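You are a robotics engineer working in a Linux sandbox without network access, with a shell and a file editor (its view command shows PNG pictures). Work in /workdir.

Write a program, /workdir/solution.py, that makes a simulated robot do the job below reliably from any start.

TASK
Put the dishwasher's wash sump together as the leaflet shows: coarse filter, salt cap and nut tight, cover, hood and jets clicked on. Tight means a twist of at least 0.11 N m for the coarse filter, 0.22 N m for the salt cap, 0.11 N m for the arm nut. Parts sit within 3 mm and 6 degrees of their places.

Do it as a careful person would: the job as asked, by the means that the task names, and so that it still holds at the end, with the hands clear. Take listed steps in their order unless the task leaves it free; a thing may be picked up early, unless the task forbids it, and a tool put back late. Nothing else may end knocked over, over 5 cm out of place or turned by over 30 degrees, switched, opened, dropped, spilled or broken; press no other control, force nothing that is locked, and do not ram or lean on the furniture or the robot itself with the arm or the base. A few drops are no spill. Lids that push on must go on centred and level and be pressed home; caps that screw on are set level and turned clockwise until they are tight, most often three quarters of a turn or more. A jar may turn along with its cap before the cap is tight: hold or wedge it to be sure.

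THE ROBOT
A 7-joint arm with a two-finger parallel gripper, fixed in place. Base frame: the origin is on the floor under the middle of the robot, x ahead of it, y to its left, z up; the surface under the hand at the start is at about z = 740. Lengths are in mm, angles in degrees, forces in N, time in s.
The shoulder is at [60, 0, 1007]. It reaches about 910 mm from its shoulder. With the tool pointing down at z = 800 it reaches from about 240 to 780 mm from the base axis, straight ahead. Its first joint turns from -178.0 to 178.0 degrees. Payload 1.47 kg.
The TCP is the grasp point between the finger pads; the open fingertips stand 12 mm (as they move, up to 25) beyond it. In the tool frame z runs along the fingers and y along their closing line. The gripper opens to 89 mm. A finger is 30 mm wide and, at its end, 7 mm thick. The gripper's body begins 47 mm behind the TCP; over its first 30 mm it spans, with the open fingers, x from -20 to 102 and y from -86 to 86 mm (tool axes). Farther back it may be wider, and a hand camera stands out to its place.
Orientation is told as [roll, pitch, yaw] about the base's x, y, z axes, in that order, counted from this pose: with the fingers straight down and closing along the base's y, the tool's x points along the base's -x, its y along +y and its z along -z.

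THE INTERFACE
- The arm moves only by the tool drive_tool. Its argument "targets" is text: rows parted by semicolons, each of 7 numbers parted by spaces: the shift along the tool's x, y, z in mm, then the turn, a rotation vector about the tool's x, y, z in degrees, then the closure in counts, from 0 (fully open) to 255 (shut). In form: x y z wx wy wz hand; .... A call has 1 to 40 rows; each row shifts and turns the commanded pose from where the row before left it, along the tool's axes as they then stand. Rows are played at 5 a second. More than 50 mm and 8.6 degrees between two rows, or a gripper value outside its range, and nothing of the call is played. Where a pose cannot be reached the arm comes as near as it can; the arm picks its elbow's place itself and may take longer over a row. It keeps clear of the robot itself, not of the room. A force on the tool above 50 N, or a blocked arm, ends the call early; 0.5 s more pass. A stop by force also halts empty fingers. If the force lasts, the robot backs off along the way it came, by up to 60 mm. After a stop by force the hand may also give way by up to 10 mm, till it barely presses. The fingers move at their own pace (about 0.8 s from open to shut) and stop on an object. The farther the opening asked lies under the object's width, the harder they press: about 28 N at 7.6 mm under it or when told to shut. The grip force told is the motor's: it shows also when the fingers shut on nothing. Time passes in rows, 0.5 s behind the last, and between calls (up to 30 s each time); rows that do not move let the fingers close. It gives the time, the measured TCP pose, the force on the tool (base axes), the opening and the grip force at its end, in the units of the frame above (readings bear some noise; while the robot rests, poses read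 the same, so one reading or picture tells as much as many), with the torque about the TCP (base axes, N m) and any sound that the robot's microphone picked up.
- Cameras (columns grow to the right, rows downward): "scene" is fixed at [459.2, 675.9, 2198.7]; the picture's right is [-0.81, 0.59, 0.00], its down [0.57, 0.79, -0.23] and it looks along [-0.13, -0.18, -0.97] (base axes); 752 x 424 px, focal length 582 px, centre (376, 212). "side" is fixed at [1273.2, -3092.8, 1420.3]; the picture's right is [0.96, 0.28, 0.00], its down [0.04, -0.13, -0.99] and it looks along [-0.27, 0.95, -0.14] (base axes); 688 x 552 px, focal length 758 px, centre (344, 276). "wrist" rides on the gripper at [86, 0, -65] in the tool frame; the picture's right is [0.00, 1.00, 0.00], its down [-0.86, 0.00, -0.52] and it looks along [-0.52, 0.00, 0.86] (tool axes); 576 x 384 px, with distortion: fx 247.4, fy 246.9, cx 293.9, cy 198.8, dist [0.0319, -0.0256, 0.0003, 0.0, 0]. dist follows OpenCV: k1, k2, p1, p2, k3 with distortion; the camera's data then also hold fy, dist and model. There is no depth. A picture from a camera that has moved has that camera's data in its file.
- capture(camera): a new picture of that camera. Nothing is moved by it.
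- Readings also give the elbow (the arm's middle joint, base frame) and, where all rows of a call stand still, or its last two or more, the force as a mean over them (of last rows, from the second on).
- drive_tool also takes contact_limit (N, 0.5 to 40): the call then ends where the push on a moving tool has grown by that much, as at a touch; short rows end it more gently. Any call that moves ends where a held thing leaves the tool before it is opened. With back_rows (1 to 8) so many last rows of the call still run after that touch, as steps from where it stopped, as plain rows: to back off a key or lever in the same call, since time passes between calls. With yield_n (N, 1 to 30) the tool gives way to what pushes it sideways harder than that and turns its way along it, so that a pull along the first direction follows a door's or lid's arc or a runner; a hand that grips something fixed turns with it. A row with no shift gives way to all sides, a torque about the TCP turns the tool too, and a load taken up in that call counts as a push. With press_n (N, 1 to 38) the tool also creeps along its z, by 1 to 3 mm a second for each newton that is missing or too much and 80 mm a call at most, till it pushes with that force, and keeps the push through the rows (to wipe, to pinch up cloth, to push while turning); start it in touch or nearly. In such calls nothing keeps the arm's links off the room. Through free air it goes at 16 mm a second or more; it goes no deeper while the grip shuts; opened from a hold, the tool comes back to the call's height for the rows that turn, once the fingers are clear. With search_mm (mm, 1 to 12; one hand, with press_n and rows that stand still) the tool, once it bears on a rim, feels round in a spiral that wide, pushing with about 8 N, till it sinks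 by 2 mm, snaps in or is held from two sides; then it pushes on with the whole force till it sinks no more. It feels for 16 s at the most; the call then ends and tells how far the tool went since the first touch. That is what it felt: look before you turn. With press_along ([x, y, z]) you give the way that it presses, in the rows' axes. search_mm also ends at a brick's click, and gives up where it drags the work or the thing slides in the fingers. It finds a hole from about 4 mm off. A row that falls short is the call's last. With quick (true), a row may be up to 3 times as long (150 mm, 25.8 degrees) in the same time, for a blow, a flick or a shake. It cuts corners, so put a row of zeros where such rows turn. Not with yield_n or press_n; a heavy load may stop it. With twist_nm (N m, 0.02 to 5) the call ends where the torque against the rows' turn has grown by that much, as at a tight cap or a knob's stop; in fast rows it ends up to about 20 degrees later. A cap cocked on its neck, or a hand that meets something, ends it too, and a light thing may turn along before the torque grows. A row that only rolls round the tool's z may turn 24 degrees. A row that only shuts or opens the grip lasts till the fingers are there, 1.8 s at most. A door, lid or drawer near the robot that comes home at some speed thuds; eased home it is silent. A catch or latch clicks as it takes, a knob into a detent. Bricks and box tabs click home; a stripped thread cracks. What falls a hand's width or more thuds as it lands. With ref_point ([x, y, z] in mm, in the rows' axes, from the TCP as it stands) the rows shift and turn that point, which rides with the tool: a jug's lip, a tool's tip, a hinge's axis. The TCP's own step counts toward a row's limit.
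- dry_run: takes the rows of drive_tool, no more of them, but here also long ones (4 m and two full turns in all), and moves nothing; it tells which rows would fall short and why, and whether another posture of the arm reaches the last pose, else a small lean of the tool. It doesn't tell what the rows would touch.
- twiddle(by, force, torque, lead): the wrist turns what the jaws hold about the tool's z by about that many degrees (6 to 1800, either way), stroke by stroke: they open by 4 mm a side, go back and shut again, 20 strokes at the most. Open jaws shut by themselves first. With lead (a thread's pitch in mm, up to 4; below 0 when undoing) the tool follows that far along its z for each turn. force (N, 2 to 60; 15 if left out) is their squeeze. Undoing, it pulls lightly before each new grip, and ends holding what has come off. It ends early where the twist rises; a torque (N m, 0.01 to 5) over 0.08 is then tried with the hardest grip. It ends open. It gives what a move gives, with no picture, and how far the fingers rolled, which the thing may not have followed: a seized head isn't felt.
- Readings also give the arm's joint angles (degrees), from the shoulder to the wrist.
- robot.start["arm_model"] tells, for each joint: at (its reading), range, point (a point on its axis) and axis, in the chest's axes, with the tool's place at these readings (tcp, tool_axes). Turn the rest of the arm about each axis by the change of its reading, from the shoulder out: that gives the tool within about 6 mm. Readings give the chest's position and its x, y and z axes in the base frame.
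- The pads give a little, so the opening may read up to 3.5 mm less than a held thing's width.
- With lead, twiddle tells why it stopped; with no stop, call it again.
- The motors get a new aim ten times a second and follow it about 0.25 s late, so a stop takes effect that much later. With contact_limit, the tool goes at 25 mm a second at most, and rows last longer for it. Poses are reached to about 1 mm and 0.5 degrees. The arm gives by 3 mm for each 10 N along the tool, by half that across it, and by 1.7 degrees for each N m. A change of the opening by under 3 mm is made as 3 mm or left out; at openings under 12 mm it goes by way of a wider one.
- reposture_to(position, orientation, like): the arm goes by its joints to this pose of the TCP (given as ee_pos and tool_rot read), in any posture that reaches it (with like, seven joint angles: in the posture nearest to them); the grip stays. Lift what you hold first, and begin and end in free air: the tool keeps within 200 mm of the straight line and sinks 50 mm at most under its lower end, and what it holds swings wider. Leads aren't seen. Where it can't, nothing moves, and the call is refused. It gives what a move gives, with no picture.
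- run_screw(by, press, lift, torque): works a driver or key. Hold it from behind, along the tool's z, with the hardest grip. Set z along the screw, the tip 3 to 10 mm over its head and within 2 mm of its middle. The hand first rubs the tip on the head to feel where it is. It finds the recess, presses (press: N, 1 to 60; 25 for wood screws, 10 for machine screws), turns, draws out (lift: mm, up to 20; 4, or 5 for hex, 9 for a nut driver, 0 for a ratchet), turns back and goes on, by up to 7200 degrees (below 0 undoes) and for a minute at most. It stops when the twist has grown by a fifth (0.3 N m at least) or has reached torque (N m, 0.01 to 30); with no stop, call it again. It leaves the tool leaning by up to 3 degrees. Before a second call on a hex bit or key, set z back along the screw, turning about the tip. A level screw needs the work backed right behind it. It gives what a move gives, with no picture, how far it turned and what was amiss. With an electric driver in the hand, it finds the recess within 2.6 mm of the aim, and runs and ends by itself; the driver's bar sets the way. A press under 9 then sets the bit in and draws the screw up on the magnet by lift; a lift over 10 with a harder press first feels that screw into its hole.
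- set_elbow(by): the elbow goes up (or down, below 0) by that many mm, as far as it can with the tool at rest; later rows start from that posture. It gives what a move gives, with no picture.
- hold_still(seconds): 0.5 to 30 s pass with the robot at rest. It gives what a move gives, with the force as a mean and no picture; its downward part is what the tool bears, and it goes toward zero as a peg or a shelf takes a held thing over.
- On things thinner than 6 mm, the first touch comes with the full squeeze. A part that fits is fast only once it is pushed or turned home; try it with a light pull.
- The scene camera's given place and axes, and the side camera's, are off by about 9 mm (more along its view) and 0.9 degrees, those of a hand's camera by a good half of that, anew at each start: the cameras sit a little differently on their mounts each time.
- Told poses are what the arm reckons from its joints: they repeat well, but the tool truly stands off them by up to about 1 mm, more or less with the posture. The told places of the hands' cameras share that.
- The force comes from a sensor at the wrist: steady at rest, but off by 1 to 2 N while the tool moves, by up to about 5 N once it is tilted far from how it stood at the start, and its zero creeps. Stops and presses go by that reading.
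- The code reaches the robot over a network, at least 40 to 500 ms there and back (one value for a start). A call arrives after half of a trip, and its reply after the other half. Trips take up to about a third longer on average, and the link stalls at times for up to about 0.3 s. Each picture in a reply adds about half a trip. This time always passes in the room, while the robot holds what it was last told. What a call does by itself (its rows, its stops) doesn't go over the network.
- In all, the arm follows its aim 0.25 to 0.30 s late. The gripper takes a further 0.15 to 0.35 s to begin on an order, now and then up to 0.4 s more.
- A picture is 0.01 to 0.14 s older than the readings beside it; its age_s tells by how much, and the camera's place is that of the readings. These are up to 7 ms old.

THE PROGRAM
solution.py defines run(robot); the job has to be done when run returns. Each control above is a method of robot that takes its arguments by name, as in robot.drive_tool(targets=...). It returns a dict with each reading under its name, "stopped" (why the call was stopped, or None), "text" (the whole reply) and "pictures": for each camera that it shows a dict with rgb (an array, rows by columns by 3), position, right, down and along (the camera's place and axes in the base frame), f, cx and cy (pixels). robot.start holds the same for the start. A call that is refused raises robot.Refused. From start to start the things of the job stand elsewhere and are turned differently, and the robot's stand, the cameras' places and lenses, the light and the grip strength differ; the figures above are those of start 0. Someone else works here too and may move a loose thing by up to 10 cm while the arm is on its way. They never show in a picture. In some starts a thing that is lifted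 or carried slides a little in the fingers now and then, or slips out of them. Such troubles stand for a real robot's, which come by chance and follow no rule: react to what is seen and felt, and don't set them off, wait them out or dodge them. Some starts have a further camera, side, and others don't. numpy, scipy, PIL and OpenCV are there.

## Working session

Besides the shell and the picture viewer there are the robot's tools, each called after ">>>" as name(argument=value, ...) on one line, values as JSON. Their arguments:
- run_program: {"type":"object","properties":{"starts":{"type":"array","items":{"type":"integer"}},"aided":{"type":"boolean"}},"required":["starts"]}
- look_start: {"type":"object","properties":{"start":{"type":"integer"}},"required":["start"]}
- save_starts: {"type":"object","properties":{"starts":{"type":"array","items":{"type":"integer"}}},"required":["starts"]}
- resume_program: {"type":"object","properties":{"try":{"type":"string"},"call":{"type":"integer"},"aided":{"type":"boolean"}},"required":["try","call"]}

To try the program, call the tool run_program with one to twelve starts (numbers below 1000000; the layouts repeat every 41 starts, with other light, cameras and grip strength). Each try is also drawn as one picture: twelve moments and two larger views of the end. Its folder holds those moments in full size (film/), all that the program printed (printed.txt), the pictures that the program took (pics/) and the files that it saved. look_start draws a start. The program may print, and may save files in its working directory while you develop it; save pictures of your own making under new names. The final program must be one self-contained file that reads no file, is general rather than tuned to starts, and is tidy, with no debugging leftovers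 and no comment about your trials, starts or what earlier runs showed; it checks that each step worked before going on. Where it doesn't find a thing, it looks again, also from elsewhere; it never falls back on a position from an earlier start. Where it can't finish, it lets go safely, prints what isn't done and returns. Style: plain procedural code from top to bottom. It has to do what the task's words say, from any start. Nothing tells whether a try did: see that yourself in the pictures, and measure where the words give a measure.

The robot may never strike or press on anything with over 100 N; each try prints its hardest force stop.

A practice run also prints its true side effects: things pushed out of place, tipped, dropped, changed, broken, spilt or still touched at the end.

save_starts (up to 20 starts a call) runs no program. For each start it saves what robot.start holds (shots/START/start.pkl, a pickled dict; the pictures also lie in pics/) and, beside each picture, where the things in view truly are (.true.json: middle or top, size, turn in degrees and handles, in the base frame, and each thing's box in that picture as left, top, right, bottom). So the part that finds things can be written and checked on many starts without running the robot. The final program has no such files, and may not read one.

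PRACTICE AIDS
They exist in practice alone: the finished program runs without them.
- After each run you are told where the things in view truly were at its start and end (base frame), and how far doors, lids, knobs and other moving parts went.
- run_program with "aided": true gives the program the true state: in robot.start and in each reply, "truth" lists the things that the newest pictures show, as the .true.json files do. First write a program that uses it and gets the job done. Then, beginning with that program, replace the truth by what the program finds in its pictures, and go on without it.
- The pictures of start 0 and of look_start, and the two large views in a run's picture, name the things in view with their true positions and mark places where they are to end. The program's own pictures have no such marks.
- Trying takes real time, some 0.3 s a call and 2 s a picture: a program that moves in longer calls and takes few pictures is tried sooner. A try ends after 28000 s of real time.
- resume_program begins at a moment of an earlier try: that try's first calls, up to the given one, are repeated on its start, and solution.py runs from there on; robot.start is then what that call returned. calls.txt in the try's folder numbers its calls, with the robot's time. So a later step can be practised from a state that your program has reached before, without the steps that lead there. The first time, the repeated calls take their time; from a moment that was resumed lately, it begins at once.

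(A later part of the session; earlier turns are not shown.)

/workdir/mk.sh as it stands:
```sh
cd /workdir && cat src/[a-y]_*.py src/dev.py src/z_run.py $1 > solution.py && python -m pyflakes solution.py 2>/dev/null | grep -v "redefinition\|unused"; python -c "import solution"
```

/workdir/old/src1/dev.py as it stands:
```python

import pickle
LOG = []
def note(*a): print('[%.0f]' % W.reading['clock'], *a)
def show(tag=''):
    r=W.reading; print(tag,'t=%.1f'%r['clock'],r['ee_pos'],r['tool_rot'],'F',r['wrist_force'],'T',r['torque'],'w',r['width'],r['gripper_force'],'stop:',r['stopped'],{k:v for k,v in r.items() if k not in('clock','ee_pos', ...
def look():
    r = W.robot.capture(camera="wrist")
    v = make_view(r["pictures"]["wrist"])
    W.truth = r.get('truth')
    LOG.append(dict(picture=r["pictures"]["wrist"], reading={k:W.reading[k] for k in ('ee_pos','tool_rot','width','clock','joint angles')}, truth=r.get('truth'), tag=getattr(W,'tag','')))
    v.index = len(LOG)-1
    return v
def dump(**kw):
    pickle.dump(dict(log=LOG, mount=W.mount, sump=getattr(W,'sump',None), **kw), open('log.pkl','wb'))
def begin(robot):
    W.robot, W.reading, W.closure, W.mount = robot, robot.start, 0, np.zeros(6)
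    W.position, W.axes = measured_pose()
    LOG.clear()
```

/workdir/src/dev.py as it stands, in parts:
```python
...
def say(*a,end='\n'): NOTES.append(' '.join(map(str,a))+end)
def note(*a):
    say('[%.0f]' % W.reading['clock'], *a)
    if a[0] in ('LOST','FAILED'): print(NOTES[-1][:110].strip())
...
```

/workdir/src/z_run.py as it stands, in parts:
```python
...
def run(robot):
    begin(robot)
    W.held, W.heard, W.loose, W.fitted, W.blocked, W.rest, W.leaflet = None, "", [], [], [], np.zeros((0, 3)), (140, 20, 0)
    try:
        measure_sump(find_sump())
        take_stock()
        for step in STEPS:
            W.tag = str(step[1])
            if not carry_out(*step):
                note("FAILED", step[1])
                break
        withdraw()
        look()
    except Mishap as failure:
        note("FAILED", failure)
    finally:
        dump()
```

>>> run_program(starts=[0,3,6,7,9,10,11,13,14,15,16,17], aided=true)

```text
start 0: the program crashed; ended at 117 s after 51 calls; force stops 0; side effects: none; picture: runs/027_start0/film.png
truly, at the start (base frame, mm): fine filter middle [147.0, 696.0, 763.0], turned -27.0 degrees; filter plate middle [34.0, 564.0, 749.0], turned 130.0 degrees; pump impeller middle [377.0, 557.0, 757.0], turned 38.0 degrees; pump seal middle [518.0, 267.0, 751.0], turned -51.0 degrees; check valve middle [414.0, 356.0, 756.0], turned -11.0 degrees; salt seal middle [452.0, 213.0, 751.0], turned -51.0 degrees; bearing ring middle [394.0, 166.0, 751.0], turned -51.0 degrees; spray arm middle [228.0, 336.0, 752.0], turned -44.0 degrees; coarse filter middle [239.0, 670.0, 764.0], turned -100.0 degrees; pump cover middle [163.0, 588.0, 753.0], turned -156.0 degrees; valve hood middle [366.0, 311.0, 754.0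], turned -21.0 degrees; salt cap middle [507.0, 415.0, 750.0], turned -49.0 degrees; arm nut middle [478.0, 338.0, 749.0], turned -85.0 degrees; spray jet middle [232.0, 419.0, 748.0], turned -170.0 degrees; spray jet middle [231.0, 265.0, 748.0], turned -151.0 degrees; spray jet middle [489.0, 161.0, 748.0], turned -172.0 degrees
truly, at the end (base frame, mm): fine filter middle [147.0, 696.0, 763.0], turned -27.0 degrees; filter plate middle [34.0, 564.0, 749.0], turned 130.0 degrees; pump impeller middle [377.0, 557.0, 757.0], turned 38.0 degrees; pump seal middle [518.0, 267.0, 751.0], turned -51.0 degrees; check valve middle [414.0, 356.0, 756.0], turned -11.0 degrees; salt seal middle [452.0, 213.0, 751.0], turned -51.0 degrees; bearing ring middle [394.0, 166.0, 751.0], turned -51.0 degrees; spray arm middle [228.0, 336.0, 752.0], turned -44.0 degrees; coarse filter middle [239.0, 670.0, 764.0], turned -100.0 degrees; pump cover middle [163.0, 588.0, 753.0], turned -156.0 degrees; valve hood middle [366.0, 311.0, 754.0], turned -21.0 degrees; salt cap middle [507.0, 415.0, 750.0], turned -49.0 degrees; arm nut middle [478.0, 338.0, 749.0], turned -85.0 degrees; spray jet middle [232.0, 419.0, 748.0], turned -170.0 degrees; spray jet middle [231.0, 265.0, 748.0], turned -151.0 degrees; spray jet middle [489.0, 161.0, 748.0], turned -172.0 degrees
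Traceback (most recent call last):
  File "solution.py", line 1818, in run
    if not carry_out(*step):
           ~~~~~~~~~^^^^^^^
  File "solution.py", line 1802, in carry_out
    W.fitted.append(fit(kind, *details))
                    ~~~^^^^^^^^^^^^^^^^
  File "solution.py", line 1566, in drop_in
    fetch(kind)
    ~~~~~^^^^^^
  File "solution.py", line 1434, in fetch
    take(max((thing for thing in W.loose if thing.kind == kind), key=tilt_of))
    ~~~~^^^^^^^^^^^^^^^^^^^^^^^^^^^^^^^^^^^^^^^^^^^^^^^^^^^^^^^^^^^^^^^^^^^^^^
  File "solution.py", line 1423, in take
    pick_up(thing)
    ~~~~~~~^^^^^^^
  File "solution.py", line 1297, in pick_up
    if not sight(thing):
           ~~~~~^^^^^^^
  File "solution.py", line 1266, in sight
    view = add_tints(look(), W.table)
                     ~~~~^^
  File "solution.py", line 1770, in look
    state=copy.deepcopy({k:[SimpleNamespace(kind=t.kind,foot=t.foot,axes=t.axes) for t in x] if isinstance(x,list) else x for k,x in vars(W).items() if k not in ('robot','reading','truth')})))
                                                 ^^^^^^
AttributeError: 'types.SimpleNamespace' object has no attribute 'kind'

start 3: the program crashed; ended at 136 s after 62 calls; force stops 0; side effects: none; picture: runs/027_start3/film.png
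truly, at the start (base frame, mm): fine filter middle [505.0, 311.0, 763.0], turned -55.0 degrees; filter plate middle [326.0, 304.0, 749.0], turned -65.0 degrees; pump impeller middle [432.0, 370.0, 757.0], turned -79.0 degrees; pump seal middle [590.0, -213.0, 751.0], turned -95.0 degrees; check valve middle [270.0, -271.0, 756.0], turned -31.0 degrees; salt seal middle [506.0, -206.0, 751.0], turned -95.0 degrees; bearing ring middle [431.0, -200.0, 751.0], turned -95.0 degrees; spray arm middle [286.0, 47.0, 752.0], turned -88.0 degrees; coarse filter middle [565.0, 226.0, 764.0], turned -146.0 degrees; pump cover middle [624.0, 340.0, 753.0], turned 133.0 degrees; valve hood middle [370.0, -147.0, 754.0], turned -148.0 degrees; salt cap middle [573.0, -87.0, 750.0], turned -105.0 degrees; arm nut middle [449.0, -271.0, 749.0], turned 22.0 degrees; spray jet middle [338.0, 9.0, 748.0], turned 106.0 degrees; spray jet middle [265.0, -150.0, 748.0], turned -167.0 degrees; spray jet middle [403.0, -89.0, 748.0], turned -168.0 degrees
truly, at the end (base frame, mm): fine filter middle [505.0, 311.0, 763.0], turned -55.0 degrees; filter plate middle [326.0, 304.0, 749.0], turned -65.0 degrees; pump impeller middle [432.0, 370.0, 757.0], turned -79.0 degrees; spray arm middle [286.0, 47.0, 752.0], turned -88.0 degrees; coarse filter middle [565.0, 226.0, 764.0], turned -146.0 degrees; pump cover middle [624.0, 340.0, 753.0], turned 133.0 degrees; valve hood middle [370.0, -147.0, 754.0], turned -148.0 degrees; salt cap middle [573.0, -87.0, 750.0], turned -105.0 degrees; spray jet middle [403.0, -89.0, 748.0], turned -168.0 degrees; sump leaflet middle [760.0, 65.0, 873.0], turned -97.0 degrees
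Traceback (most recent call last):
  File "solution.py", line 1818, in run
    if not carry_out(*step):
           ~~~~~~~~~^^^^^^^
  File "solution.py", line 1802, in carry_out
    W.fitted.append(fit(kind, *details))
                    ~~~^^^^^^^^^^^^^^^^
  File "solution.py", line 1566, in drop_in
    fetch(kind)
    ~~~~~^^^^^^
  File "solution.py", line 1434, in fetch
    take(max((thing for thing in W.loose if thing.kind == kind), key=tilt_of))
    ~~~~^^^^^^^^^^^^^^^^^^^^^^^^^^^^^^^^^^^^^^^^^^^^^^^^^^^^^^^^^^^^^^^^^^^^^^
  File "solution.py", line 1423, in take
    pick_up(thing)
    ~~~~~~~^^^^^^^
  File "solution.py", line 1297, in pick_up
    if not sight(thing):
           ~~~~~^^^^^^^
  File "solution.py", line 1266, in sight
    view = add_tints(look(), W.table)
                     ~~~~^^
  File "solution.py", line 1770, in look
    state=copy.deepcopy({k:[SimpleNamespace(kind=t.kind,foot=t.foot,axes=t.axes) for t in x] if isinstance(x,list) else x for k,x in vars(W).items() if k not in ('robot','reading','truth')})))
                                                 ^^^^^^
AttributeError: 'types.SimpleNamespace' object has no attribute 'kind'

start 6: the program crashed; ended at 135 s after 53 calls; force stops 0; side effects: none; picture: runs/027_start6/film.png
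truly, at the start (base frame, mm): fine filter middle [251.0, 764.0, 763.0], turned -24.0 degrees; filter plate middle [147.0, 511.0, 749.0], turned -42.0 degrees; pump impeller middle [60.0, 562.0, 757.0], turned -52.0 degrees; pump seal middle [639.0, 368.0, 751.0], turned -43.0 degrees; check valve middle [526.0, 453.0, 756.0], turned 122.0 degrees; salt seal middle [581.0, 306.0, 751.0], turned -43.0 degrees; bearing ring middle [530.0, 251.0, 751.0], turned -43.0 degrees; spray arm middle [312.0, 374.0, 752.0], turned -43.0 degrees; coarse filter middle [329.0, 657.0, 764.0], turned 111.0 degrees; pump cover middle [208.0, 631.0, 753.0], turned 18.0 degrees; valve hood middle [560.0, 208.0, 754.0], turned 23.0 degrees; salt cap middle [451.0, 564.0, 750.0], turned -112.0 degrees; arm nut middle [400.0, 197.0, 749.0], turned 124.0 degrees; spray jet middle [472.0, 278.0, 748.0], turned 176.0 degrees; spray jet middle [685.0, 327.0, 748.0], turned 171.0 degrees; spray jet middle [679.0, 423.0, 748.0], turned 71.0 degrees
truly, at the end (base frame, mm): fine filter middle [251.0, 764.0, 763.0], turned -24.0 degrees; filter plate middle [147.0, 511.0, 749.0], turned -42.0 degrees; pump impeller middle [60.0, 562.0, 757.0], turned -52.0 degrees; pump seal middle [639.0, 368.0, 751.0], turned -43.0 degrees; salt seal middle [581.0, 306.0, 751.0], turned -43.0 degrees; spray arm middle [312.0, 374.0, 752.0], turned -43.0 degrees; coarse filter middle [329.0, 657.0, 764.0], turned 111.0 degrees; pump cover middle [208.0, 631.0, 753.0], turned 18.0 degrees; valve hood middle [560.0, 208.0, 754.0], turned 23.0 degrees; salt cap middle [451.0, 564.0, 750.0], turned -112.0 degrees; arm nut middle [400.0, 197.0, 749.0], turned 124.0 degrees; sump leaflet middle [545.0, 731.0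, 873.0], turned -55.0 degrees
Traceback (most recent call last):
  File "solution.py", line 1818, in run
    if not carry_out(*step):
           ~~~~~~~~~^^^^^^^
  File "solution.py", line 1802, in carry_out
    W.fitted.append(fit(kind, *details))
                    ~~~^^^^^^^^^^^^^^^^
  File "solution.py", line 1566, in drop_in
    fetch(kind)
    ~~~~~^^^^^^
  File "solution.py", line 1434, in fetch
    take(max((thing for thing in W.loose if thing.kind == kind), key=tilt_of))
    ~~~~^^^^^^^^^^^^^^^^^^^^^^^^^^^^^^^^^^^^^^^^^^^^^^^^^^^^^^^^^^^^^^^^^^^^^^
  File "solution.py", line 1423, in take
    pick_up(thing)
    ~~~~~~~^^^^^^^
  File "solution.py", line 1297, in pick_up
    if not sight(thing):
           ~~~~~^^^^^^^
  File "solution.py", line 1266, in sight
    view = add_tints(look(), W.table)
                     ~~~~^^
  File "solution.py", line 1770, in look
    state=copy.deepcopy({k:[SimpleNamespace(kind=t.kind,foot=t.foot,axes=t.axes) for t in x] if isinstance(x,list) else x for k,x in vars(W).items() if k not in ('robot','reading','truth')})))
                                                 ^^^^^^
AttributeError: 'types.SimpleNamespace' object has no attribute 'kind'

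start 7: the program crashed; ended at 128 s after 53 calls; force stops 0; side effects: none; picture: runs/027_start7/film.png
truly, at the start (base frame, mm): fine filter middle [290.0, 622.0, 763.0], turned 17.0 degrees; filter plate middle [97.0, 475.0, 749.0], turned 62.0 degrees; pump impeller middle [198.0, 638.0, 757.0], turned -97.0 degrees; pump seal middle [639.0, 292.0, 751.0], turned -45.0 degrees; check valve middle [694.0, 256.0, 756.0], turned 163.0 degrees; salt seal middle [578.0, 232.0, 751.0], turned -45.0 degrees; bearing ring middle [525.0, 179.0, 751.0], turned -45.0 degrees; spray arm middle [268.0, 301.0, 752.0], turned -43.0 degrees; coarse filter middle [358.0, 570.0, 764.0], turned 49.0 degrees; pump cover middle [236.0, 532.0, 753.0], turned -137.0 degrees; valve hood middle [709.0, 332.0, 754.0], turned 108.0 degrees; salt cap middle [544.0, 311.0, 750.0], turned 91.0 degrees; arm nut middle [562.0, 143.0, 749.0], turned 12.0 degrees; spray jet middle [463.0, 161.0, 748.0], turned 46.0 degrees; spray jet middle [457.0, 265.0, 748.0], turned 132.0 degrees; spray jet middle [424.0, 143.0, 748.0], turned -151.0 degrees
truly, at the end (base frame, mm): fine filter middle [290.0, 622.0, 763.0], turned 17.0 degrees; filter plate middle [97.0, 475.0, 749.0], turned 62.0 degrees; pump impeller middle [198.0, 638.0, 757.0], turned -97.0 degrees; salt seal middle [578.0, 232.0, 751.0], turned -45.0 degrees; bearing ring middle [525.0, 179.0, 751.0], turned -45.0 degrees; spray arm middle [268.0, 301.0, 752.0], turned -43.0 degrees; coarse filter middle [358.0, 570.0, 764.0], turned 49.0 degrees; pump cover middle [236.0, 532.0, 753.0], turned -137.0 degrees; valve hood middle [709.0, 332.0, 754.0], turned 108.0 degrees; salt cap middle [544.0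, 311.0, 750.0], turned 91.0 degrees; arm nut middle [562.0, 143.0, 749.0], turned 12.0 degrees; sump leaflet middle [564.0, 569.0, 873.0], turned -46.0 degrees
Traceback (most recent call last):
  File "solution.py", line 1818, in run
    if not carry_out(*step):
           ~~~~~~~~~^^^^^^^
  File "solution.py", line 1802, in carry_out
    W.fitted.append(fit(kind, *details))
                    ~~~^^^^^^^^^^^^^^^^
  File "solution.py", line 1566, in drop_in
    fetch(kind)
    ~~~~~^^^^^^
  File "solution.py", line 1434, in fetch
    take(max((thing for thing in W.loose if thing.kind == kind), key=tilt_of))
    ~~~~^^^^^^^^^^^^^^^^^^^^^^^^^^^^^^^^^^^^^^^^^^^^^^^^^^^^^^^^^^^^^^^^^^^^^^
  File "solution.py", line 1423, in take
    pick_up(thing)
    ~~~~~~~^^^^^^^
  File "solution.py", line 1297, in pick_up
    if not sight(thing):
           ~~~~~^^^^^^^
  File "solution.py", line 1266, in sight
    view = add_tints(look(), W.table)
                     ~~~~^^
  File "solution.py", line 1770, in look
    state=copy.deepcopy({k:[SimpleNamespace(kind=t.kind,foot=t.foot,axes=t.axes) for t in x] if isinstance(x,list) else x for k,x in vars(W).items() if k not in ('robot','reading','truth')})))
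                                                 ^^^^^^
AttributeError: 'types.SimpleNamespace' object has no attribute 'kind'

start 9: the program crashed; ended at 121 s after 53 calls; force stops 0; side effects: none; picture: runs/027_start9/film.png
truly, at the start (base frame, mm): fine filter middle [153.0, 734.0, 763.0], turned 26.0 degrees; filter plate middle [133.0, 572.0, 749.0], turned -22.0 degrees; pump impeller middle [214.0, 689.0, 757.0], turned -121.0 degrees; pump seal middle [568.0, 344.0, 751.0], turned -51.0 degrees; check valve middle [425.0, 317.0, 756.0], turned 165.0 degrees; salt seal middle [502.0, 290.0, 751.0], turned -51.0 degrees; bearing ring middle [444.0, 243.0, 751.0], turned -51.0 degrees; spray arm middle [257.0, 339.0, 752.0], turned -50.0 degrees; coarse filter middle [279.0, 639.0, 764.0], turned 99.0 degrees; pump cover middle [46.0, 647.0, 753.0], turned 122.0 degrees; valve hood middle [678.0, 444.0, 754.0], turned 38.0 degrees; salt cap middle [494.0, 444.0, 750.0], turned -133.0 degrees; arm nut middle [394.0, 194.0, 749.0], turned -38.0 degrees; spray jet middle [468.0, 170.0, 748.0], turned -138.0 degrees; spray jet middle [228.0, 279.0, 748.0], turned -158.0 degrees; spray jet middle [381.0, 328.0, 748.0], turned -178.0 degrees
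truly, at the end (base frame, mm): fine filter middle [153.0, 734.0, 763.0], turned 26.0 degrees; filter plate middle [133.0, 572.0, 749.0], turned -22.0 degrees; pump impeller middle [214.0, 689.0, 757.0], turned -121.0 degrees; pump seal middle [568.0, 344.0, 751.0], turned -51.0 degrees; check valve middle [425.0, 317.0, 756.0], turned 165.0 degrees; salt seal middle [502.0, 290.0, 751.0], turned -51.0 degrees; bearing ring middle [444.0, 243.0, 751.0], turned -51.0 degrees; spray arm middle [257.0, 339.0, 752.0], turned -50.0 degrees; coarse filter middle [279.0, 639.0, 764.0], turned 99.0 degrees; pump cover middle [46.0, 647.0, 753.0], turned 122.0 degrees; valve hood middle [678.0, 444.0, 754.0], turned 38.0 degrees; salt cap middle [494.0, 444.0, 750.0], turned -133.0 degrees; arm nut middle [394.0, 194.0, 749.0], turned -38.0 degrees; spray jet middle [468.0, 170.0, 748.0], turned -138.0 degrees; spray jet middle [228.0, 279.0, 748.0], turned -158.0 degrees; spray jet middle [381.0, 328.0, 748.0], turned -178.0 degrees
Traceback (most recent call last):
  File "solution.py", line 1818, in run
    if not carry_out(*step):
           ~~~~~~~~~^^^^^^^
  File "solution.py", line 1802, in carry_out
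    W.fitted.append(fit(kind, *details))
                    ~~~^^^^^^^^^^^^^^^^
  File "solution.py", line 1566, in drop_in
    fetch(kind)
    ~~~~~^^^^^^
  File "solution.py", line 1434, in fetch
    take(max((thing for thing in W.loose if thing.kind == kind), key=tilt_of))
    ~~~~^^^^^^^^^^^^^^^^^^^^^^^^^^^^^^^^^^^^^^^^^^^^^^^^^^^^^^^^^^^^^^^^^^^^^^
  File "solution.py", line 1423, in take
    pick_up(thing)
    ~~~~~~~^^^^^^^
  File "solution.py", line 1297, in pick_up
    if not sight(thing):
           ~~~~~^^^^^^^
  File "solution.py", line 1266, in sight
    view = add_tints(look(), W.table)
                     ~~~~^^
  File "solution.py", line 1770, in look
    state=copy.deepcopy({k:[SimpleNamespace(kind=t.kind,foot=t.foot,axes=t.axes) for t in x] if isinstance(x,list) else x for k,x in vars(W).items() if k not in ('robot','reading','truth')})))
                                                 ^^^^^^
AttributeError: 'types.SimpleNamespace' object has no attribute 'kind'

start 10: the program crashed; ended at 131 s after 53 calls; force stops 0; side effects: none; picture: runs/027_start10/film.png
truly, at the start (base frame, mm): fine filter middle [311.0, 670.0, 763.0], turned 37.0 degrees; filter plate middle [128.0, 529.0, 749.0], turned -46.0 degrees; pump impeller middle [68.0, 592.0, 757.0], turned 63.0 degrees; pump seal middle [575.0, 359.0, 751.0], turned -31.0 degrees; check valve middle [547.0, 445.0, 756.0], turned 147.0 degrees; salt seal middle [530.0, 286.0, 751.0], turned -31.0 degrees; bearing ring middle [491.0, 222.0, 751.0], turned -31.0 degrees; spray arm middle [297.0, 383.0, 752.0], turned -50.0 degrees; coarse filter middle [227.0, 630.0, 764.0], turned -167.0 degrees; pump cover middle [169.0, 694.0, 753.0], turned -57.0 degrees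; valve hood middle [777.0, 423.0, 754.0], turned 66.0 degrees; salt cap middle [610.0, 256.0, 750.0], turned -134.0 degrees; arm nut middle [555.0, 183.0, 749.0], turned -88.0 degrees; spray jet middle [471.0, 142.0, 748.0], turned 38.0 degrees; spray jet middle [428.0, 201.0, 748.0], turned -103.0 degrees; spray jet middle [384.0, 224.0, 748.0], turned -78.0 degrees
truly, at the end (base frame, mm): fine filter middle [311.0, 670.0, 763.0], turned 37.0 degrees; filter plate middle [128.0, 529.0, 749.0], turned -46.0 degrees; pump impeller middle [68.0, 592.0, 757.0], turned 63.0 degrees; pump seal middle [575.0, 359.0, 751.0], turned -31.0 degrees; check valve middle [547.0, 445.0, 756.0], turned 147.0 degrees; salt seal middle [530.0, 286.0, 751.0], turned -31.0 degrees; bearing ring middle [491.0, 222.0, 751.0], turned -31.0 degrees; spray arm middle [297.0, 383.0, 752.0], turned -50.0 degrees; coarse filter middle [227.0, 630.0, 764.0], turned -167.0 degrees; pump cover middle [169.0, 694.0, 753.0], turned -57.0 degrees; valve hood middle [777.0, 423.0, 754.0], turned 66.0 degrees; salt cap middle [610.0, 256.0, 750.0], turned -134.0 degrees; arm nut middle [555.0, 183.0, 749.0], turned -88.0 degrees; spray jet middle [471.0, 142.0, 748.0], turned 38.0 degrees; spray jet middle [428.0, 201.0, 748.0], turned -103.0 degrees; spray jet middle [384.0, 224.0, 748.0], turned -78.0 degrees
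Traceback (most recent call last):
  File "solution.py", line 1818, in run
    if not carry_out(*step):
           ~~~~~~~~~^^^^^^^
  File "solution.py", line 1802, in carry_out
    W.fitted.append(fit(kind, *details))
                    ~~~^^^^^^^^^^^^^^^^
  File "solution.py", line 1566, in drop_in
    fetch(kind)
    ~~~~~^^^^^^
  File "solution.py", line 1434, in fetch
    take(max((thing for thing in W.loose if thing.kind == kind), key=tilt_of))
    ~~~~^^^^^^^^^^^^^^^^^^^^^^^^^^^^^^^^^^^^^^^^^^^^^^^^^^^^^^^^^^^^^^^^^^^^^^
  File "solution.py", line 1423, in take
    pick_up(thing)
    ~~~~~~~^^^^^^^
  File "solution.py", line 1297, in pick_up
    if not sight(thing):
           ~~~~~^^^^^^^
  File "solution.py", line 1266, in sight
    view = add_tints(look(), W.table)
                     ~~~~^^
  File "solution.py", line 1770, in look
    state=copy.deepcopy({k:[SimpleNamespace(kind=t.kind,foot=t.foot,axes=t.axes) for t in x] if isinstance(x,list) else x for k,x in vars(W).items() if k not in ('robot','reading','truth')})))
                                                 ^^^^^^
AttributeError: 'types.SimpleNamespace' object has no attribute 'kind'

start 11: the program crashed; ended at 116 s after 50 calls; force stops 0; side effects: none; picture: runs/027_start11/film.png
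truly, at the start (base frame, mm): fine filter middle [247.0, 706.0, 763.0], turned 79.0 degrees; filter plate middle [27.0, 524.0, 749.0], turned 85.0 degrees; pump impeller middle [126.0, 383.0, 757.0], turned -146.0 degrees; pump seal middle [649.0, 417.0, 751.0], turned -58.0 degrees; check valve middle [505.0, 257.0, 756.0], turned 49.0 degrees; salt seal middle [577.0, 373.0, 751.0], turned -58.0 degrees; bearing ring middle [513.0, 333.0, 751.0], turned -58.0 degrees; spray arm middle [230.0, 374.0, 752.0], turned -40.0 degrees; coarse filter middle [208.0, 630.0, 764.0], turned 129.0 degrees; pump cover middle [122.0, 650.0, 753.0], turned -49.0 degrees; valve hood middle [325.0, 664.0, 754.0], turned -86.0 degrees; salt cap middle [396.0, 206.0, 750.0], turned -41.0 degrees; arm nut middle [574.0, 262.0, 749.0], turned -6.0 degrees; spray jet middle [465.0, 179.0, 748.0], turned -158.0 degrees; spray jet middle [443.0, 297.0, 748.0], turned 58.0 degrees; spray jet middle [391.0, 528.0, 748.0], turned -57.0 degrees
truly, at the end (base frame, mm): fine filter middle [247.0, 706.0, 763.0], turned 79.0 degrees; filter plate middle [27.0, 524.0, 749.0], turned 85.0 degrees; pump impeller middle [126.0, 383.0, 757.0], turned -146.0 degrees; pump seal middle [649.0, 417.0, 751.0], turned -58.0 degrees; check valve middle [505.0, 257.0, 756.0], turned 49.0 degrees; salt seal middle [577.0, 373.0, 751.0], turned -58.0 degrees; bearing ring middle [513.0, 333.0, 751.0], turned -58.0 degrees; spray arm middle [230.0, 374.0, 752.0], turned -40.0 degrees; coarse filter middle [208.0, 630.0, 764.0], turned 129.0 degrees; pump cover middle [122.0, 650.0, 753.0], turned -49.0 degrees; valve hood middle [325.0, 664.0, 754.0], turned -86.0 degrees; salt cap middle [396.0,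 206.0, 750.0], turned -41.0 degrees; arm nut middle [574.0, 262.0, 749.0], turned -6.0 degrees; spray jet middle [465.0, 179.0, 748.0], turned -158.0 degrees; spray jet middle [443.0, 297.0, 748.0], turned 58.0 degrees; spray jet middle [391.0, 528.0, 748.0], turned -57.0 degrees
Traceback (most recent call last):
  File "solution.py", line 1818, in run
    if not carry_out(*step):
           ~~~~~~~~~^^^^^^^
  File "solution.py", line 1802, in carry_out
    W.fitted.append(fit(kind, *details))
                    ~~~^^^^^^^^^^^^^^^^
  File "solution.py", line 1566, in drop_in
    fetch(kind)
    ~~~~~^^^^^^
  File "solution.py", line 1434, in fetch
    take(max((thing for thing in W.loose if thing.kind == kind), key=tilt_of))
    ~~~~^^^^^^^^^^^^^^^^^^^^^^^^^^^^^^^^^^^^^^^^^^^^^^^^^^^^^^^^^^^^^^^^^^^^^^
  File "solution.py", line 1423, in take
    pick_up(thing)
    ~~~~~~~^^^^^^^
  File "solution.py", line 1297, in pick_up
    if not sight(thing):
           ~~~~~^^^^^^^
  File "solution.py", line 1266, in sight
    view = add_tints(look(), W.table)
                     ~~~~^^
  File "solution.py", line 1770, in look
    state=copy.deepcopy({k:[SimpleNamespace(kind=t.kind,foot=t.foot,axes=t.axes) for t in x] if isinstance(x,list) else x for k,x in vars(W).items() if k not in ('robot','reading','truth')})))
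                                                 ^^^^^^
AttributeError: 'types.SimpleNamespace' object has no attribute 'kind'

start 13: the program crashed; ended at 130 s after 60 calls; force stops 0; side effects: none; picture: runs/027_start13/film.png
truly, at the start (base frame, mm): fine filter middle [307.0, 568.0, 763.0], turned -105.0 degrees; filter plate middle [69.0, 533.0, 749.0], turned -30.0 degrees; pump impeller middle [406.0, 275.0, 757.0], turned -139.0 degrees; pump seal middle [558.0, 268.0, 751.0], turned -41.0 degrees; check valve middle [571.0, 369.0, 756.0], turned -132.0 degrees; spray arm middle [218.0, 296.0, 752.0], turned -45.0 degrees; coarse filter middle [306.0, 744.0, 764.0], turned -43.0 degrees; pump cover middle [166.0, 636.0, 753.0], turned 52.0 degrees; valve hood middle [618.0, 230.0, 754.0], turned -145.0 degrees; salt cap middle [477.0, 311.0, 750.0], turned -48.0 degrees; arm nut middle [361.0, 169.0, 749.0], turned -8.0 degrees; spray jet middle [244.0, 201.0, 748.0], turned -158.0 degrees; spray jet middle [375.0, 90.0, 748.0], turned -54.0 degrees
truly, at the end (base frame, mm): fine filter middle [307.0, 568.0, 763.0], turned -105.0 degrees; filter plate middle [69.0, 533.0, 749.0], turned -30.0 degrees; pump impeller middle [406.0, 275.0, 757.0], turned -139.0 degrees; spray arm middle [218.0, 296.0, 752.0], turned -45.0 degrees; coarse filter middle [306.0, 744.0, 764.0], turned -43.0 degrees; pump cover middle [166.0, 636.0, 753.0], turned 52.0 degrees; salt cap middle [477.0, 311.0, 750.0], turned -48.0 degrees; arm nut middle [361.0, 169.0, 749.0], turned -8.0 degrees; spray jet middle [375.0, 90.0, 748.0], turned -54.0 degrees; spray jet middle [419.0, 206.0, 748.0], turned -162.0 degrees; sump leaflet middle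 [559.0, 585.0, 873.0], turned -51.0 degrees; ring rest middle [505.0, 208.0, 744.0], turned -41.0 degrees
Traceback (most recent call last):
  File "solution.py", line 1818, in run
    if not carry_out(*step):
           ~~~~~~~~~^^^^^^^
  File "solution.py", line 1802, in carry_out
    W.fitted.append(fit(kind, *details))
                    ~~~^^^^^^^^^^^^^^^^
  File "solution.py", line 1566, in drop_in
    fetch(kind)
    ~~~~~^^^^^^
  File "solution.py", line 1434, in fetch
    take(max((thing for thing in W.loose if thing.kind == kind), key=tilt_of))
    ~~~~^^^^^^^^^^^^^^^^^^^^^^^^^^^^^^^^^^^^^^^^^^^^^^^^^^^^^^^^^^^^^^^^^^^^^^
  File "solution.py", line 1423, in take
    pick_up(thing)
    ~~~~~~~^^^^^^^
  File "solution.py", line 1297, in pick_up
    if not sight(thing):
           ~~~~~^^^^^^^
  File "solution.py", line 1266, in sight
    view = add_tints(look(), W.table)
                     ~~~~^^
  File "solution.py", line 1770, in look
    state=copy.deepcopy({k:[SimpleNamespace(kind=t.kind,foot=t.foot,axes=t.axes) for t in x] if isinstance(x,list) else x for k,x in vars(W).items() if k not in ('robot','reading','truth')})))
                                                 ^^^^^^
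AttributeError: 'types.SimpleNamespace' object has no attribute 'kind'

start 14: the program crashed; ended at 132 s after 63 calls; force stops 0; side effects: none; picture: runs/027_start14/film.png
truly, at the start (base frame, mm): fine filter middle [549.0, 290.0, 763.0], turned 94.0 degrees; filter plate middle [353.0, 270.0, 749.0], turned 89.0 degrees; pump impeller middle [581.0, 0.0, 757.0], turned -76.0 degrees; pump seal middle [537.0, -235.0, 751.0], turned -98.0 degrees; salt seal middle [452.0, -224.0, 751.0], turned -98.0 degrees; bearing ring middle [378.0, -214.0, 751.0], turned -98.0 degrees; spray arm middle [324.0, -4.0, 752.0], turned 86.0 degrees; coarse filter middle [496.0, 181.0, 764.0], turned -75.0 degrees; pump cover middle [646.0, 302.0, 753.0], turned -24.0 degrees; valve hood middle [395.0, -152.0, 754.0], turned -39.0 degrees; salt cap middle [582.0, -93.0, 750.0], turned 178.0 degrees; arm nut middle [517.0, -312.0, 749.0], turned 17.0 degrees; spray jet middle [609.0, -311.0, 748.0], turned 17.0 degrees; spray jet middle [391.0, -304.0, 748.0], turned -126.0 degrees; ring rest middle [457.0, -224.0, 744.0], turned -98.0 degrees; sump leaflet middle [744.0, -1.0, 873.0], turned -93.0 degrees
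truly, at the end (base frame, mm): fine filter middle [549.0, 290.0, 763.0], turned 94.0 degrees; filter plate middle [353.0, 270.0, 749.0], turned 89.0 degrees; pump impeller middle [581.0, 0.0, 757.0], turned -76.0 degrees; check valve middle [264.0, 46.0, 756.0], turned 141.0 degrees; salt seal middle [452.0, -224.0, 751.0], turned -98.0 degrees; spray arm middle [324.0, -4.0, 752.0], turned 86.0 degrees; coarse filter middle [496.0, 181.0, 764.0], turned -75.0 degrees; pump cover middle [646.0, 302.0, 753.0], turned -24.0 degrees; valve hood middle [395.0, -152.0, 754.0], turned -39.0 degrees; salt cap middle [582.0, -93.0, 750.0], turned 178.0 degrees; sump leaflet middle [744.0, -1.0, 873.0], turned -93.0 degrees
Traceback (most recent call last):
  File "solution.py", line 1818, in run
    if not carry_out(*step):
           ~~~~~~~~~^^^^^^^
  File "solution.py", line 1802, in carry_out
    W.fitted.append(fit(kind, *details))
                    ~~~^^^^^^^^^^^^^^^^
  File "solution.py", line 1566, in drop_in
    fetch(kind)
    ~~~~~^^^^^^
  File "solution.py", line 1434, in fetch
    take(max((thing for thing in W.loose if thing.kind == kind), key=tilt_of))
    ~~~~^^^^^^^^^^^^^^^^^^^^^^^^^^^^^^^^^^^^^^^^^^^^^^^^^^^^^^^^^^^^^^^^^^^^^^
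  File "solution.py", line 1423, in take
    pick_up(thing)
    ~~~~~~~^^^^^^^
  File "solution.py", line 1297, in pick_up
    if not sight(thing):
           ~~~~~^^^^^^^
  File "solution.py", line 1266, in sight
    view = add_tints(look(), W.table)
                     ~~~~^^
  File "solution.py", line 1770, in look
    state=copy.deepcopy({k:[SimpleNamespace(kind=t.kind,foot=t.foot,axes=t.axes) for t in x] if isinstance(x,list) else x for k,x in vars(W).items() if k not in ('robot','reading','truth')})))
                                                 ^^^^^^
AttributeError: 'types.SimpleNamespace' object has no attribute 'kind'

start 15: the program crashed; ended at 132 s after 53 calls; force stops 0; side effects: none; picture: runs/027_start15/film.png
truly, at the start (base frame, mm): fine filter middle [152.0, 628.0, 763.0], turned -130.0 degrees; filter plate middle [110.0, 475.0, 749.0], turned 110.0 degrees; pump seal middle [664.0, 313.0, 751.0], turned -27.0 degrees; check valve middle [542.0, 434.0, 756.0], turned 141.0 degrees; salt seal middle [625.0, 238.0, 751.0], turned -27.0 degrees; bearing ring middle [590.0, 171.0, 751.0], turned -27.0 degrees; spray arm middle [264.0, 298.0, 752.0], turned -45.0 degrees; coarse filter middle [315.0, 560.0, 764.0], turned -177.0 degrees; pump cover middle [216.0, 540.0, 753.0], turned 127.0 degrees; valve hood middle [476.0, 473.0, 754.0], turned 65.0 degrees; salt cap middle [574.0, 355.0, 750.0], turned -48.0 degrees; arm nut middle [421.0, 152.0, 749.0], turned -52.0 degrees; spray jet middle [521.0, 116.0, 748.0], turned -162.0 degrees; spray jet middle [459.0, 252.0, 748.0], turned 40.0 degrees; spray jet middle [524.0, 53.0, 748.0], turned -66.0 degrees; prong tip middle [542.0, 21.0, 749.0], turned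 -45.0 degrees
truly, at the end (base frame, mm): fine filter middle [152.0, 628.0, 763.0], turned -130.0 degrees; filter plate middle [110.0, 475.0, 749.0], turned 110.0 degrees; pump impeller middle [258.0, 618.0, 757.0], turned -161.0 degrees; spray arm middle [264.0, 298.0, 752.0], turned -45.0 degrees; coarse filter middle [315.0, 560.0, 764.0], turned -177.0 degrees; pump cover middle [216.0, 540.0, 753.0], turned 127.0 degrees; valve hood middle [476.0, 473.0, 754.0], turned 65.0 degrees; salt cap middle [574.0, 355.0, 750.0], turned -48.0 degrees; sump leaflet middle [579.0, 643.0, 873.0], turned -30.0 degrees
Traceback (most recent call last):
  File "solution.py", line 1818, in run
    if not carry_out(*step):
           ~~~~~~~~~^^^^^^^
  File "solution.py", line 1802, in carry_out
    W.fitted.append(fit(kind, *details))
                    ~~~^^^^^^^^^^^^^^^^
  File "solution.py", line 1566, in drop_in
    fetch(kind)
    ~~~~~^^^^^^
  File "solution.py", line 1434, in fetch
    take(max((thing for thing in W.loose if thing.kind == kind), key=tilt_of))
    ~~~~^^^^^^^^^^^^^^^^^^^^^^^^^^^^^^^^^^^^^^^^^^^^^^^^^^^^^^^^^^^^^^^^^^^^^^
  File "solution.py", line 1423, in take
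    pick_up(thing)
    ~~~~~~~^^^^^^^
  File "solution.py", line 1297, in pick_up
    if not sight(thing):
           ~~~~~^^^^^^^
  File "solution.py", line 1266, in sight
    view = add_tints(look(), W.table)
                     ~~~~^^
  File "solution.py", line 1770, in look
    state=copy.deepcopy({k:[SimpleNamespace(kind=t.kind,foot=t.foot,axes=t.axes) for t in x] if isinstance(x,list) else x for k,x in vars(W).items() if k not in ('robot','reading','truth')})))
                                                 ^^^^^^
AttributeError: 'types.SimpleNamespace' object has no attribute 'kind'

start 16: the program crashed; ended at 144 s after 61 calls; force stops 0; side effects: none; picture: runs/027_start16/film.png
truly, at the start (base frame, mm): fine filter middle [539.0, 277.0, 763.0], turned -167.0 degrees; filter plate middle [330.0, 285.0, 749.0], turned 75.0 degrees; pump impeller middle [430.0, 256.0, 757.0], turned -114.0 degrees; pump seal middle [585.0, -171.0, 751.0], turned -93.0 degrees; check valve middle [545.0, 72.0, 756.0], turned 108.0 degrees; salt seal middle [500.0, -167.0, 751.0], turned -93.0 degrees; bearing ring middle [425.0, -163.0, 751.0], turned -93.0 degrees; spray arm middle [313.0, 55.0, 752.0], turned -90.0 degrees; coarse filter middle [554.0, 164.0, 764.0], turned 54.0 degrees; pump cover middle [516.0, 354.0, 753.0], turned -112.0 degrees; valve hood middle [344.0, -215.0, 754.0], turned 52.0 degrees; salt cap middle [435.0, -245.0, 750.0], turned -17.0 degrees; arm nut middle [401.0, -104.0, 749.0], turned -164.0 degrees; spray jet middle [464.0, 184.0, 748.0], turned 127.0 degrees; spray jet middle [360.0, -59.0, 748.0], turned -49.0 degrees; sump leaflet middle [756.0, 78.0, 873.0], turned -81.0 degrees
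truly, at the end (base frame, mm): fine filter middle [539.0, 277.0, 763.0], turned -167.0 degrees; filter plate middle [330.0, 285.0, 749.0], turned 75.0 degrees; pump impeller middle [430.0, 256.0, 757.0], turned -114.0 degrees; check valve middle [545.0, 72.0, 756.0], turned 108.0 degrees; bearing ring middle [425.0, -163.0, 751.0], turned -93.0 degrees; spray arm middle [313.0, 55.0, 752.0], turned -90.0 degrees; coarse filter middle [554.0, 164.0, 764.0], turned 54.0 degrees; pump cover middle [516.0, 354.0, 753.0], turned -112.0 degrees; valve hood middle [344.0, -215.0, 754.0], turned 52.0 degrees; salt cap middle [435.0, -245.0, 750.0], turned -17.0 degrees; arm nut middle [401.0, -104.0, 749.0], turned -164.0 degrees; sump leaflet middle [756.0, 78.0, 873.0], turned -81.0 degrees
Traceback (most recent call last):
  File "solution.py", line 1818, in run
    if not carry_out(*step):
           ~~~~~~~~~^^^^^^^
  File "solution.py", line 1802, in carry_out
    W.fitted.append(fit(kind, *details))
                    ~~~^^^^^^^^^^^^^^^^
  File "solution.py", line 1566, in drop_in
    fetch(kind)
    ~~~~~^^^^^^
  File "solution.py", line 1434, in fetch
    take(max((thing for thing in W.loose if thing.kind == kind), key=tilt_of))
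    ~~~~^^^^^^^^^^^^^^^^^^^^^^^^^^^^^^^^^^^^^^^^^^^^^^^^^^^^^^^^^^^^^^^^^^^^^^
  File "solution.py", line 1423, in take
    pick_up(thing)
    ~~~~~~~^^^^^^^
  File "solution.py", line 1297, in pick_up
    if not sight(thing):
           ~~~~~^^^^^^^
  File "solution.py", line 1266, in sight
    view = add_tints(look(), W.table)
                     ~~~~^^
  File "solution.py", line 1770, in look
    state=copy.deepcopy({k:[SimpleNamespace(kind=t.kind,foot=t.foot,axes=t.axes) for t in x] if isinstance(x,list) else x for k,x in vars(W).items() if k not in ('robot','reading','truth')})))
                                                 ^^^^^^
AttributeError: 'types.SimpleNamespace' object has no attribute 'kind'

start 17: the program crashed; ended at 132 s after 53 calls; force stops 0; side effects: none; picture: runs/027_start17/film.png
truly, at the start (base frame, mm): fine filter middle [365.0, 656.0, 763.0], turned -170.0 degrees; filter plate middle [98.0, 586.0, 749.0], turned 28.0 degrees; pump impeller middle [236.0, 558.0, 757.0], turned 179.0 degrees; pump seal middle [639.0, 363.0, 751.0], turned -45.0 degrees; check valve middle [550.0, 528.0, 756.0], turned -139.0 degrees; salt seal middle [578.0, 303.0, 751.0], turned -45.0 degrees; bearing ring middle [525.0, 250.0, 751.0], turned -45.0 degrees; spray arm middle [250.0, 370.0, 752.0], turned -46.0 degrees; coarse filter middle [323.0, 786.0, 764.0], turned 8.0 degrees; pump cover middle [180.0, 659.0, 753.0], turned 69.0 degrees; valve hood middle [522.0, 351.0, 754.0], turned -147.0 degrees; salt cap middle [619.0, 241.0, 750.0], turned 146.0 degrees; arm nut middle [471.0, 319.0, 749.0], turned 6.0 degrees; spray jet middle [286.0, 424.0, 748.0], turned -7.0 degrees; spray jet middle [421.0, 278.0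, 748.0], turned -178.0 degrees; spray jet middle [481.0, 211.0, 748.0], turned -55.0 degrees
truly, at the end (base frame, mm): fine filter middle [365.0, 656.0, 763.0], turned -170.0 degrees; filter plate middle [98.0, 586.0, 749.0], turned 28.0 degrees; pump impeller middle [236.0, 558.0, 757.0], turned 179.0 degrees; check valve middle [550.0, 528.0, 756.0], turned -139.0 degrees; spray arm middle [250.0, 370.0, 752.0], turned -46.0 degrees; coarse filter middle [323.0, 786.0, 764.0], turned 8.0 degrees; pump cover middle [180.0, 659.0, 753.0], turned 69.0 degrees; valve hood middle [522.0, 351.0, 754.0], turned -147.0 degrees; arm nut middle [471.0, 319.0, 749.0], turned 6.0 degrees; sump leaflet middle [616.0, 656.0, 873.0], turned -42.0 degrees; ring rest middle [582.0, 306.0, 744.0], turned -45.0 degrees
Traceback (most recent call last):
  File "solution.py", line 1818, in run
    if not carry_out(*step):
           ~~~~~~~~~^^^^^^^
  File "solution.py", line 1802, in carry_out
    W.fitted.append(fit(kind, *details))
                    ~~~^^^^^^^^^^^^^^^^
  File "solution.py", line 1566, in drop_in
    fetch(kind)
    ~~~~~^^^^^^
  File "solution.py", line 1434, in fetch
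    take(max((thing for thing in W.loose if thing.kind == kind), key=tilt_of))
    ~~~~^^^^^^^^^^^^^^^^^^^^^^^^^^^^^^^^^^^^^^^^^^^^^^^^^^^^^^^^^^^^^^^^^^^^^^
  File "solution.py", line 1423, in take
    pick_up(thing)
    ~~~~~~~^^^^^^^
  File "solution.py", line 1297, in pick_up
    if not sight(thing):
           ~~~~~^^^^^^^
  File "solution.py", line 1266, in sight
    view = add_tints(look(), W.table)
                     ~~~~^^
  File "solution.py", line 1770, in look
    state=copy.deepcopy({k:[SimpleNamespace(kind=t.kind,foot=t.foot,axes=t.axes) for t in x] if isinstance(x,list) else x for k,x in vars(W).items() if k not in ('robot','reading','truth')})))
                                                 ^^^^^^
AttributeError: 'types.SimpleNamespace' object has no attribute 'kind'
```

```bash
cd /workdir; python - <<'EOF'
p='src/dev.py'; s=open(p).read()
s=s.replace("if isinstance(x,list) else x for k,x in vars(W).items() if k not in ('robot','reading','truth')","if k in ('loose','fitted') else x for k,x in vars(W).items() if k not in ('robot','reading','truth','first_views')")
open(p,'w').write(s)
p='src/z_run.py'; s=open(p).read()
s=s.replace('''        note("FAILED", failure)
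''','''        note("FAILED", failure)
    except Exception:
        import traceback
        say(traceback.format_exc()); print("CRASH", traceback.format_exc()[-200:])
''')
open(p,'w').write(s)
EOF
sh mk.sh
```

```text
(no output)
```

>>> run_program(starts=[0,9,11], aided=true)

```text
start 0: the program ran to its end; ended at 877 s after 448 calls; force stops 0; side effects: none; picture: runs/028_start0/film.png
truly, at the start (base frame, mm): fine filter middle [147.0, 696.0, 763.0], turned -27.0 degrees; filter plate middle [34.0, 564.0, 749.0], turned 130.0 degrees; pump impeller middle [377.0, 557.0, 757.0], turned 38.0 degrees; pump seal middle [518.0, 267.0, 751.0], turned -51.0 degrees; check valve middle [414.0, 356.0, 756.0], turned -11.0 degrees; salt seal middle [452.0, 213.0, 751.0], turned -51.0 degrees; bearing ring middle [394.0, 166.0, 751.0], turned -51.0 degrees; spray arm middle [228.0, 336.0, 752.0], turned -44.0 degrees; coarse filter middle [239.0, 670.0, 764.0], turned -100.0 degrees; pump cover middle [163.0, 588.0, 753.0], turned -156.0 degrees; valve hood middle [366.0, 311.0, 754.0], turned -21.0 degrees; salt cap middle [507.0, 415.0, 750.0], turned -49.0 degrees; arm nut middle [478.0, 338.0, 749.0], turned -85.0 degrees; spray jet middle [232.0, 419.0, 748.0], turned -170.0 degrees; spray jet middle [231.0, 265.0, 748.0], turned -151.0 degrees; spray jet middle [489.0, 161.0, 748.0], turned -172.0 degrees
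truly, at the end (base frame, mm): fine filter middle [196.0, 718.0, 763.0], turned -28.0 degrees; filter plate middle [34.0, 564.0, 749.0], turned 130.0 degrees; pump impeller middle [377.0, 557.0, 757.0], turned 38.0 degrees; pump seal middle [518.0, 267.0, 751.0], turned -51.0 degrees; check valve middle [414.0, 356.0, 756.0], turned -11.0 degrees; salt seal middle [452.0, 213.0, 751.0], turned -51.0 degrees; bearing ring middle [394.0, 166.0, 751.0], turned -51.0 degrees; spray arm middle [228.0, 336.0, 752.0], turned -44.0 degrees; coarse filter middle [239.0, 670.0, 764.0], turned -100.0 degrees; pump cover middle [163.0, 588.0, 753.0], turned -156.0 degrees; valve hood middle [366.0, 311.0, 754.0], turned -21.0 degrees; salt cap middle [507.0, 415.0, 750.0], turned -49.0 degrees; arm nut middle [478.0, 338.0, 749.0], turned -85.0 degrees; spray jet middle [232.0, 419.0, 748.0], turned -170.0 degrees; spray jet middle [231.0, 265.0, 748.0], turned -151.0 degrees; spray jet middle [489.0, 161.0, 748.0], turned -172.0 degrees
[121] LOST the fine filter is not where it was
[271] LOST the arm fell short of its pose
[423] LOST the arm fell short of its pose
[577] LOST the arm fell short of its pose
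[725] LOST the arm fell short of its pose
[873] LOST the arm fell short of its pose
[873] FAILED fine filter

start 9: the program ran to its end; ended at 981 s after 609 calls; force stops 0; side effects: none; picture: runs/028_start9/film.png
truly, at the start (base frame, mm): fine filter middle [153.0, 734.0, 763.0], turned 26.0 degrees; filter plate middle [133.0, 572.0, 749.0], turned -22.0 degrees; pump impeller middle [214.0, 689.0, 757.0], turned -121.0 degrees; pump seal middle [568.0, 344.0, 751.0], turned -51.0 degrees; check valve middle [425.0, 317.0, 756.0], turned 165.0 degrees; salt seal middle [502.0, 290.0, 751.0], turned -51.0 degrees; bearing ring middle [444.0, 243.0, 751.0], turned -51.0 degrees; spray arm middle [257.0, 339.0, 752.0], turned -50.0 degrees; coarse filter middle [279.0, 639.0, 764.0], turned 99.0 degrees; pump cover middle [46.0, 647.0, 753.0], turned 122.0 degrees; valve hood middle [678.0, 444.0, 754.0], turned 38.0 degrees; salt cap middle [494.0, 444.0, 750.0], turned -133.0 degrees; arm nut middle [394.0, 194.0, 749.0], turned -38.0 degrees; spray jet middle [468.0, 170.0, 748.0], turned -138.0 degrees; spray jet middle [228.0, 279.0, 748.0], turned -158.0 degrees; spray jet middle [381.0, 328.0, 748.0], turned -178.0 degrees
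truly, at the end (base frame, mm): fine filter middle [275.0, 507.0, 775.0], turned 123.0 degrees; filter plate middle [275.0, 507.0, 788.0], turned -35.0 degrees; spray arm middle [350.0, 481.0, 840.0], turned -42.0 degrees; coarse filter middle [275.0, 507.0, 786.0], turned 110.0 degrees; pump cover middle [301.0, 419.0, 779.0], turned 73.0 degrees; valve hood middle [339.0, 375.0, 775.0], turned 79.0 degrees; salt cap middle [394.0, 442.0, 780.0], turned -85.0 degrees; arm nut middle [349.0, 481.0, 856.0], turned 34.0 degrees; spray jet middle [255.0, 567.0, 852.0], turned -94.0 degrees; spray jet middle [444.0, 394.0, 852.0], turned 170.0 degrees; spray jet middle [296.0, 529.0, 852.0], turned 4.0 degrees; ring rest middle [509.0, 296.0, 744.0], turned -51.0 degrees; prong tip middle [506.0, 127.0, 749.0], turned -45.0 degrees; prong tip middle [471.0, 92.0, 749.0], turned -45.0 degrees

start 11: the program ran to its end; ended at 827 s after 466 calls; force stops 0; side effects: none; picture: runs/028_start11/film.png
truly, at the start (base frame, mm): fine filter middle [247.0, 706.0, 763.0], turned 79.0 degrees; filter plate middle [27.0, 524.0, 749.0], turned 85.0 degrees; pump impeller middle [126.0, 383.0, 757.0], turned -146.0 degrees; pump seal middle [649.0, 417.0, 751.0], turned -58.0 degrees; check valve middle [505.0, 257.0, 756.0], turned 49.0 degrees; salt seal middle [577.0, 373.0, 751.0], turned -58.0 degrees; bearing ring middle [513.0, 333.0, 751.0], turned -58.0 degrees; spray arm middle [230.0, 374.0, 752.0], turned -40.0 degrees; coarse filter middle [208.0, 630.0, 764.0], turned 129.0 degrees; pump cover middle [122.0, 650.0, 753.0], turned -49.0 degrees; valve hood middle [325.0, 664.0, 754.0], turned -86.0 degrees; salt cap middle [396.0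, 206.0, 750.0], turned -41.0 degrees; arm nut middle [574.0, 262.0, 749.0], turned -6.0 degrees; spray jet middle [465.0, 179.0, 748.0], turned -158.0 degrees; spray jet middle [443.0, 297.0, 748.0], turned 58.0 degrees; spray jet middle [391.0, 528.0, 748.0], turned -57.0 degrees
truly, at the end (base frame, mm): fine filter middle [276.0, 507.0, 775.0], turned -176.0 degrees; filter plate middle [53.0, 588.0, 749.0], turned 86.0 degrees; pump impeller middle [126.0, 383.0, 757.0], turned -146.0 degrees; pump seal middle [649.0, 417.0, 751.0], turned -58.0 degrees; check valve middle [505.0, 257.0, 756.0], turned 49.0 degrees; salt seal middle [577.0, 373.0, 751.0], turned -58.0 degrees; bearing ring middle [513.0, 333.0, 751.0], turned -58.0 degrees; spray arm middle [230.0, 374.0, 752.0], turned -40.0 degrees; coarse filter middle [208.0, 630.0, 764.0], turned 129.0 degrees; pump cover middle [122.0, 650.0, 753.0], turned -49.0 degrees; valve hood middle [325.0, 664.0, 754.0], turned -86.0 degrees; salt cap middle [396.0, 206.0, 750.0], turned -41.0 degrees; arm nut middle [574.0, 262.0, 749.0], turned -6.0 degrees; spray jet middle [465.0, 179.0, 748.0], turned -158.0 degrees; spray jet middle [443.0, 297.0, 748.0], turned 58.0 degrees; spray jet middle [391.0, 528.0, 748.0], turned -57.0 degrees
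[174] LOST the filter plate is not where it was
[297] LOST the arm fell short of its pose
[436] LOST the arm fell short of its pose
[551] LOST the arm fell short of its pose
[693] LOST the arm fell short of its pose
[822] LOST the arm fell short of its pose
[822] FAILED filter plate
```

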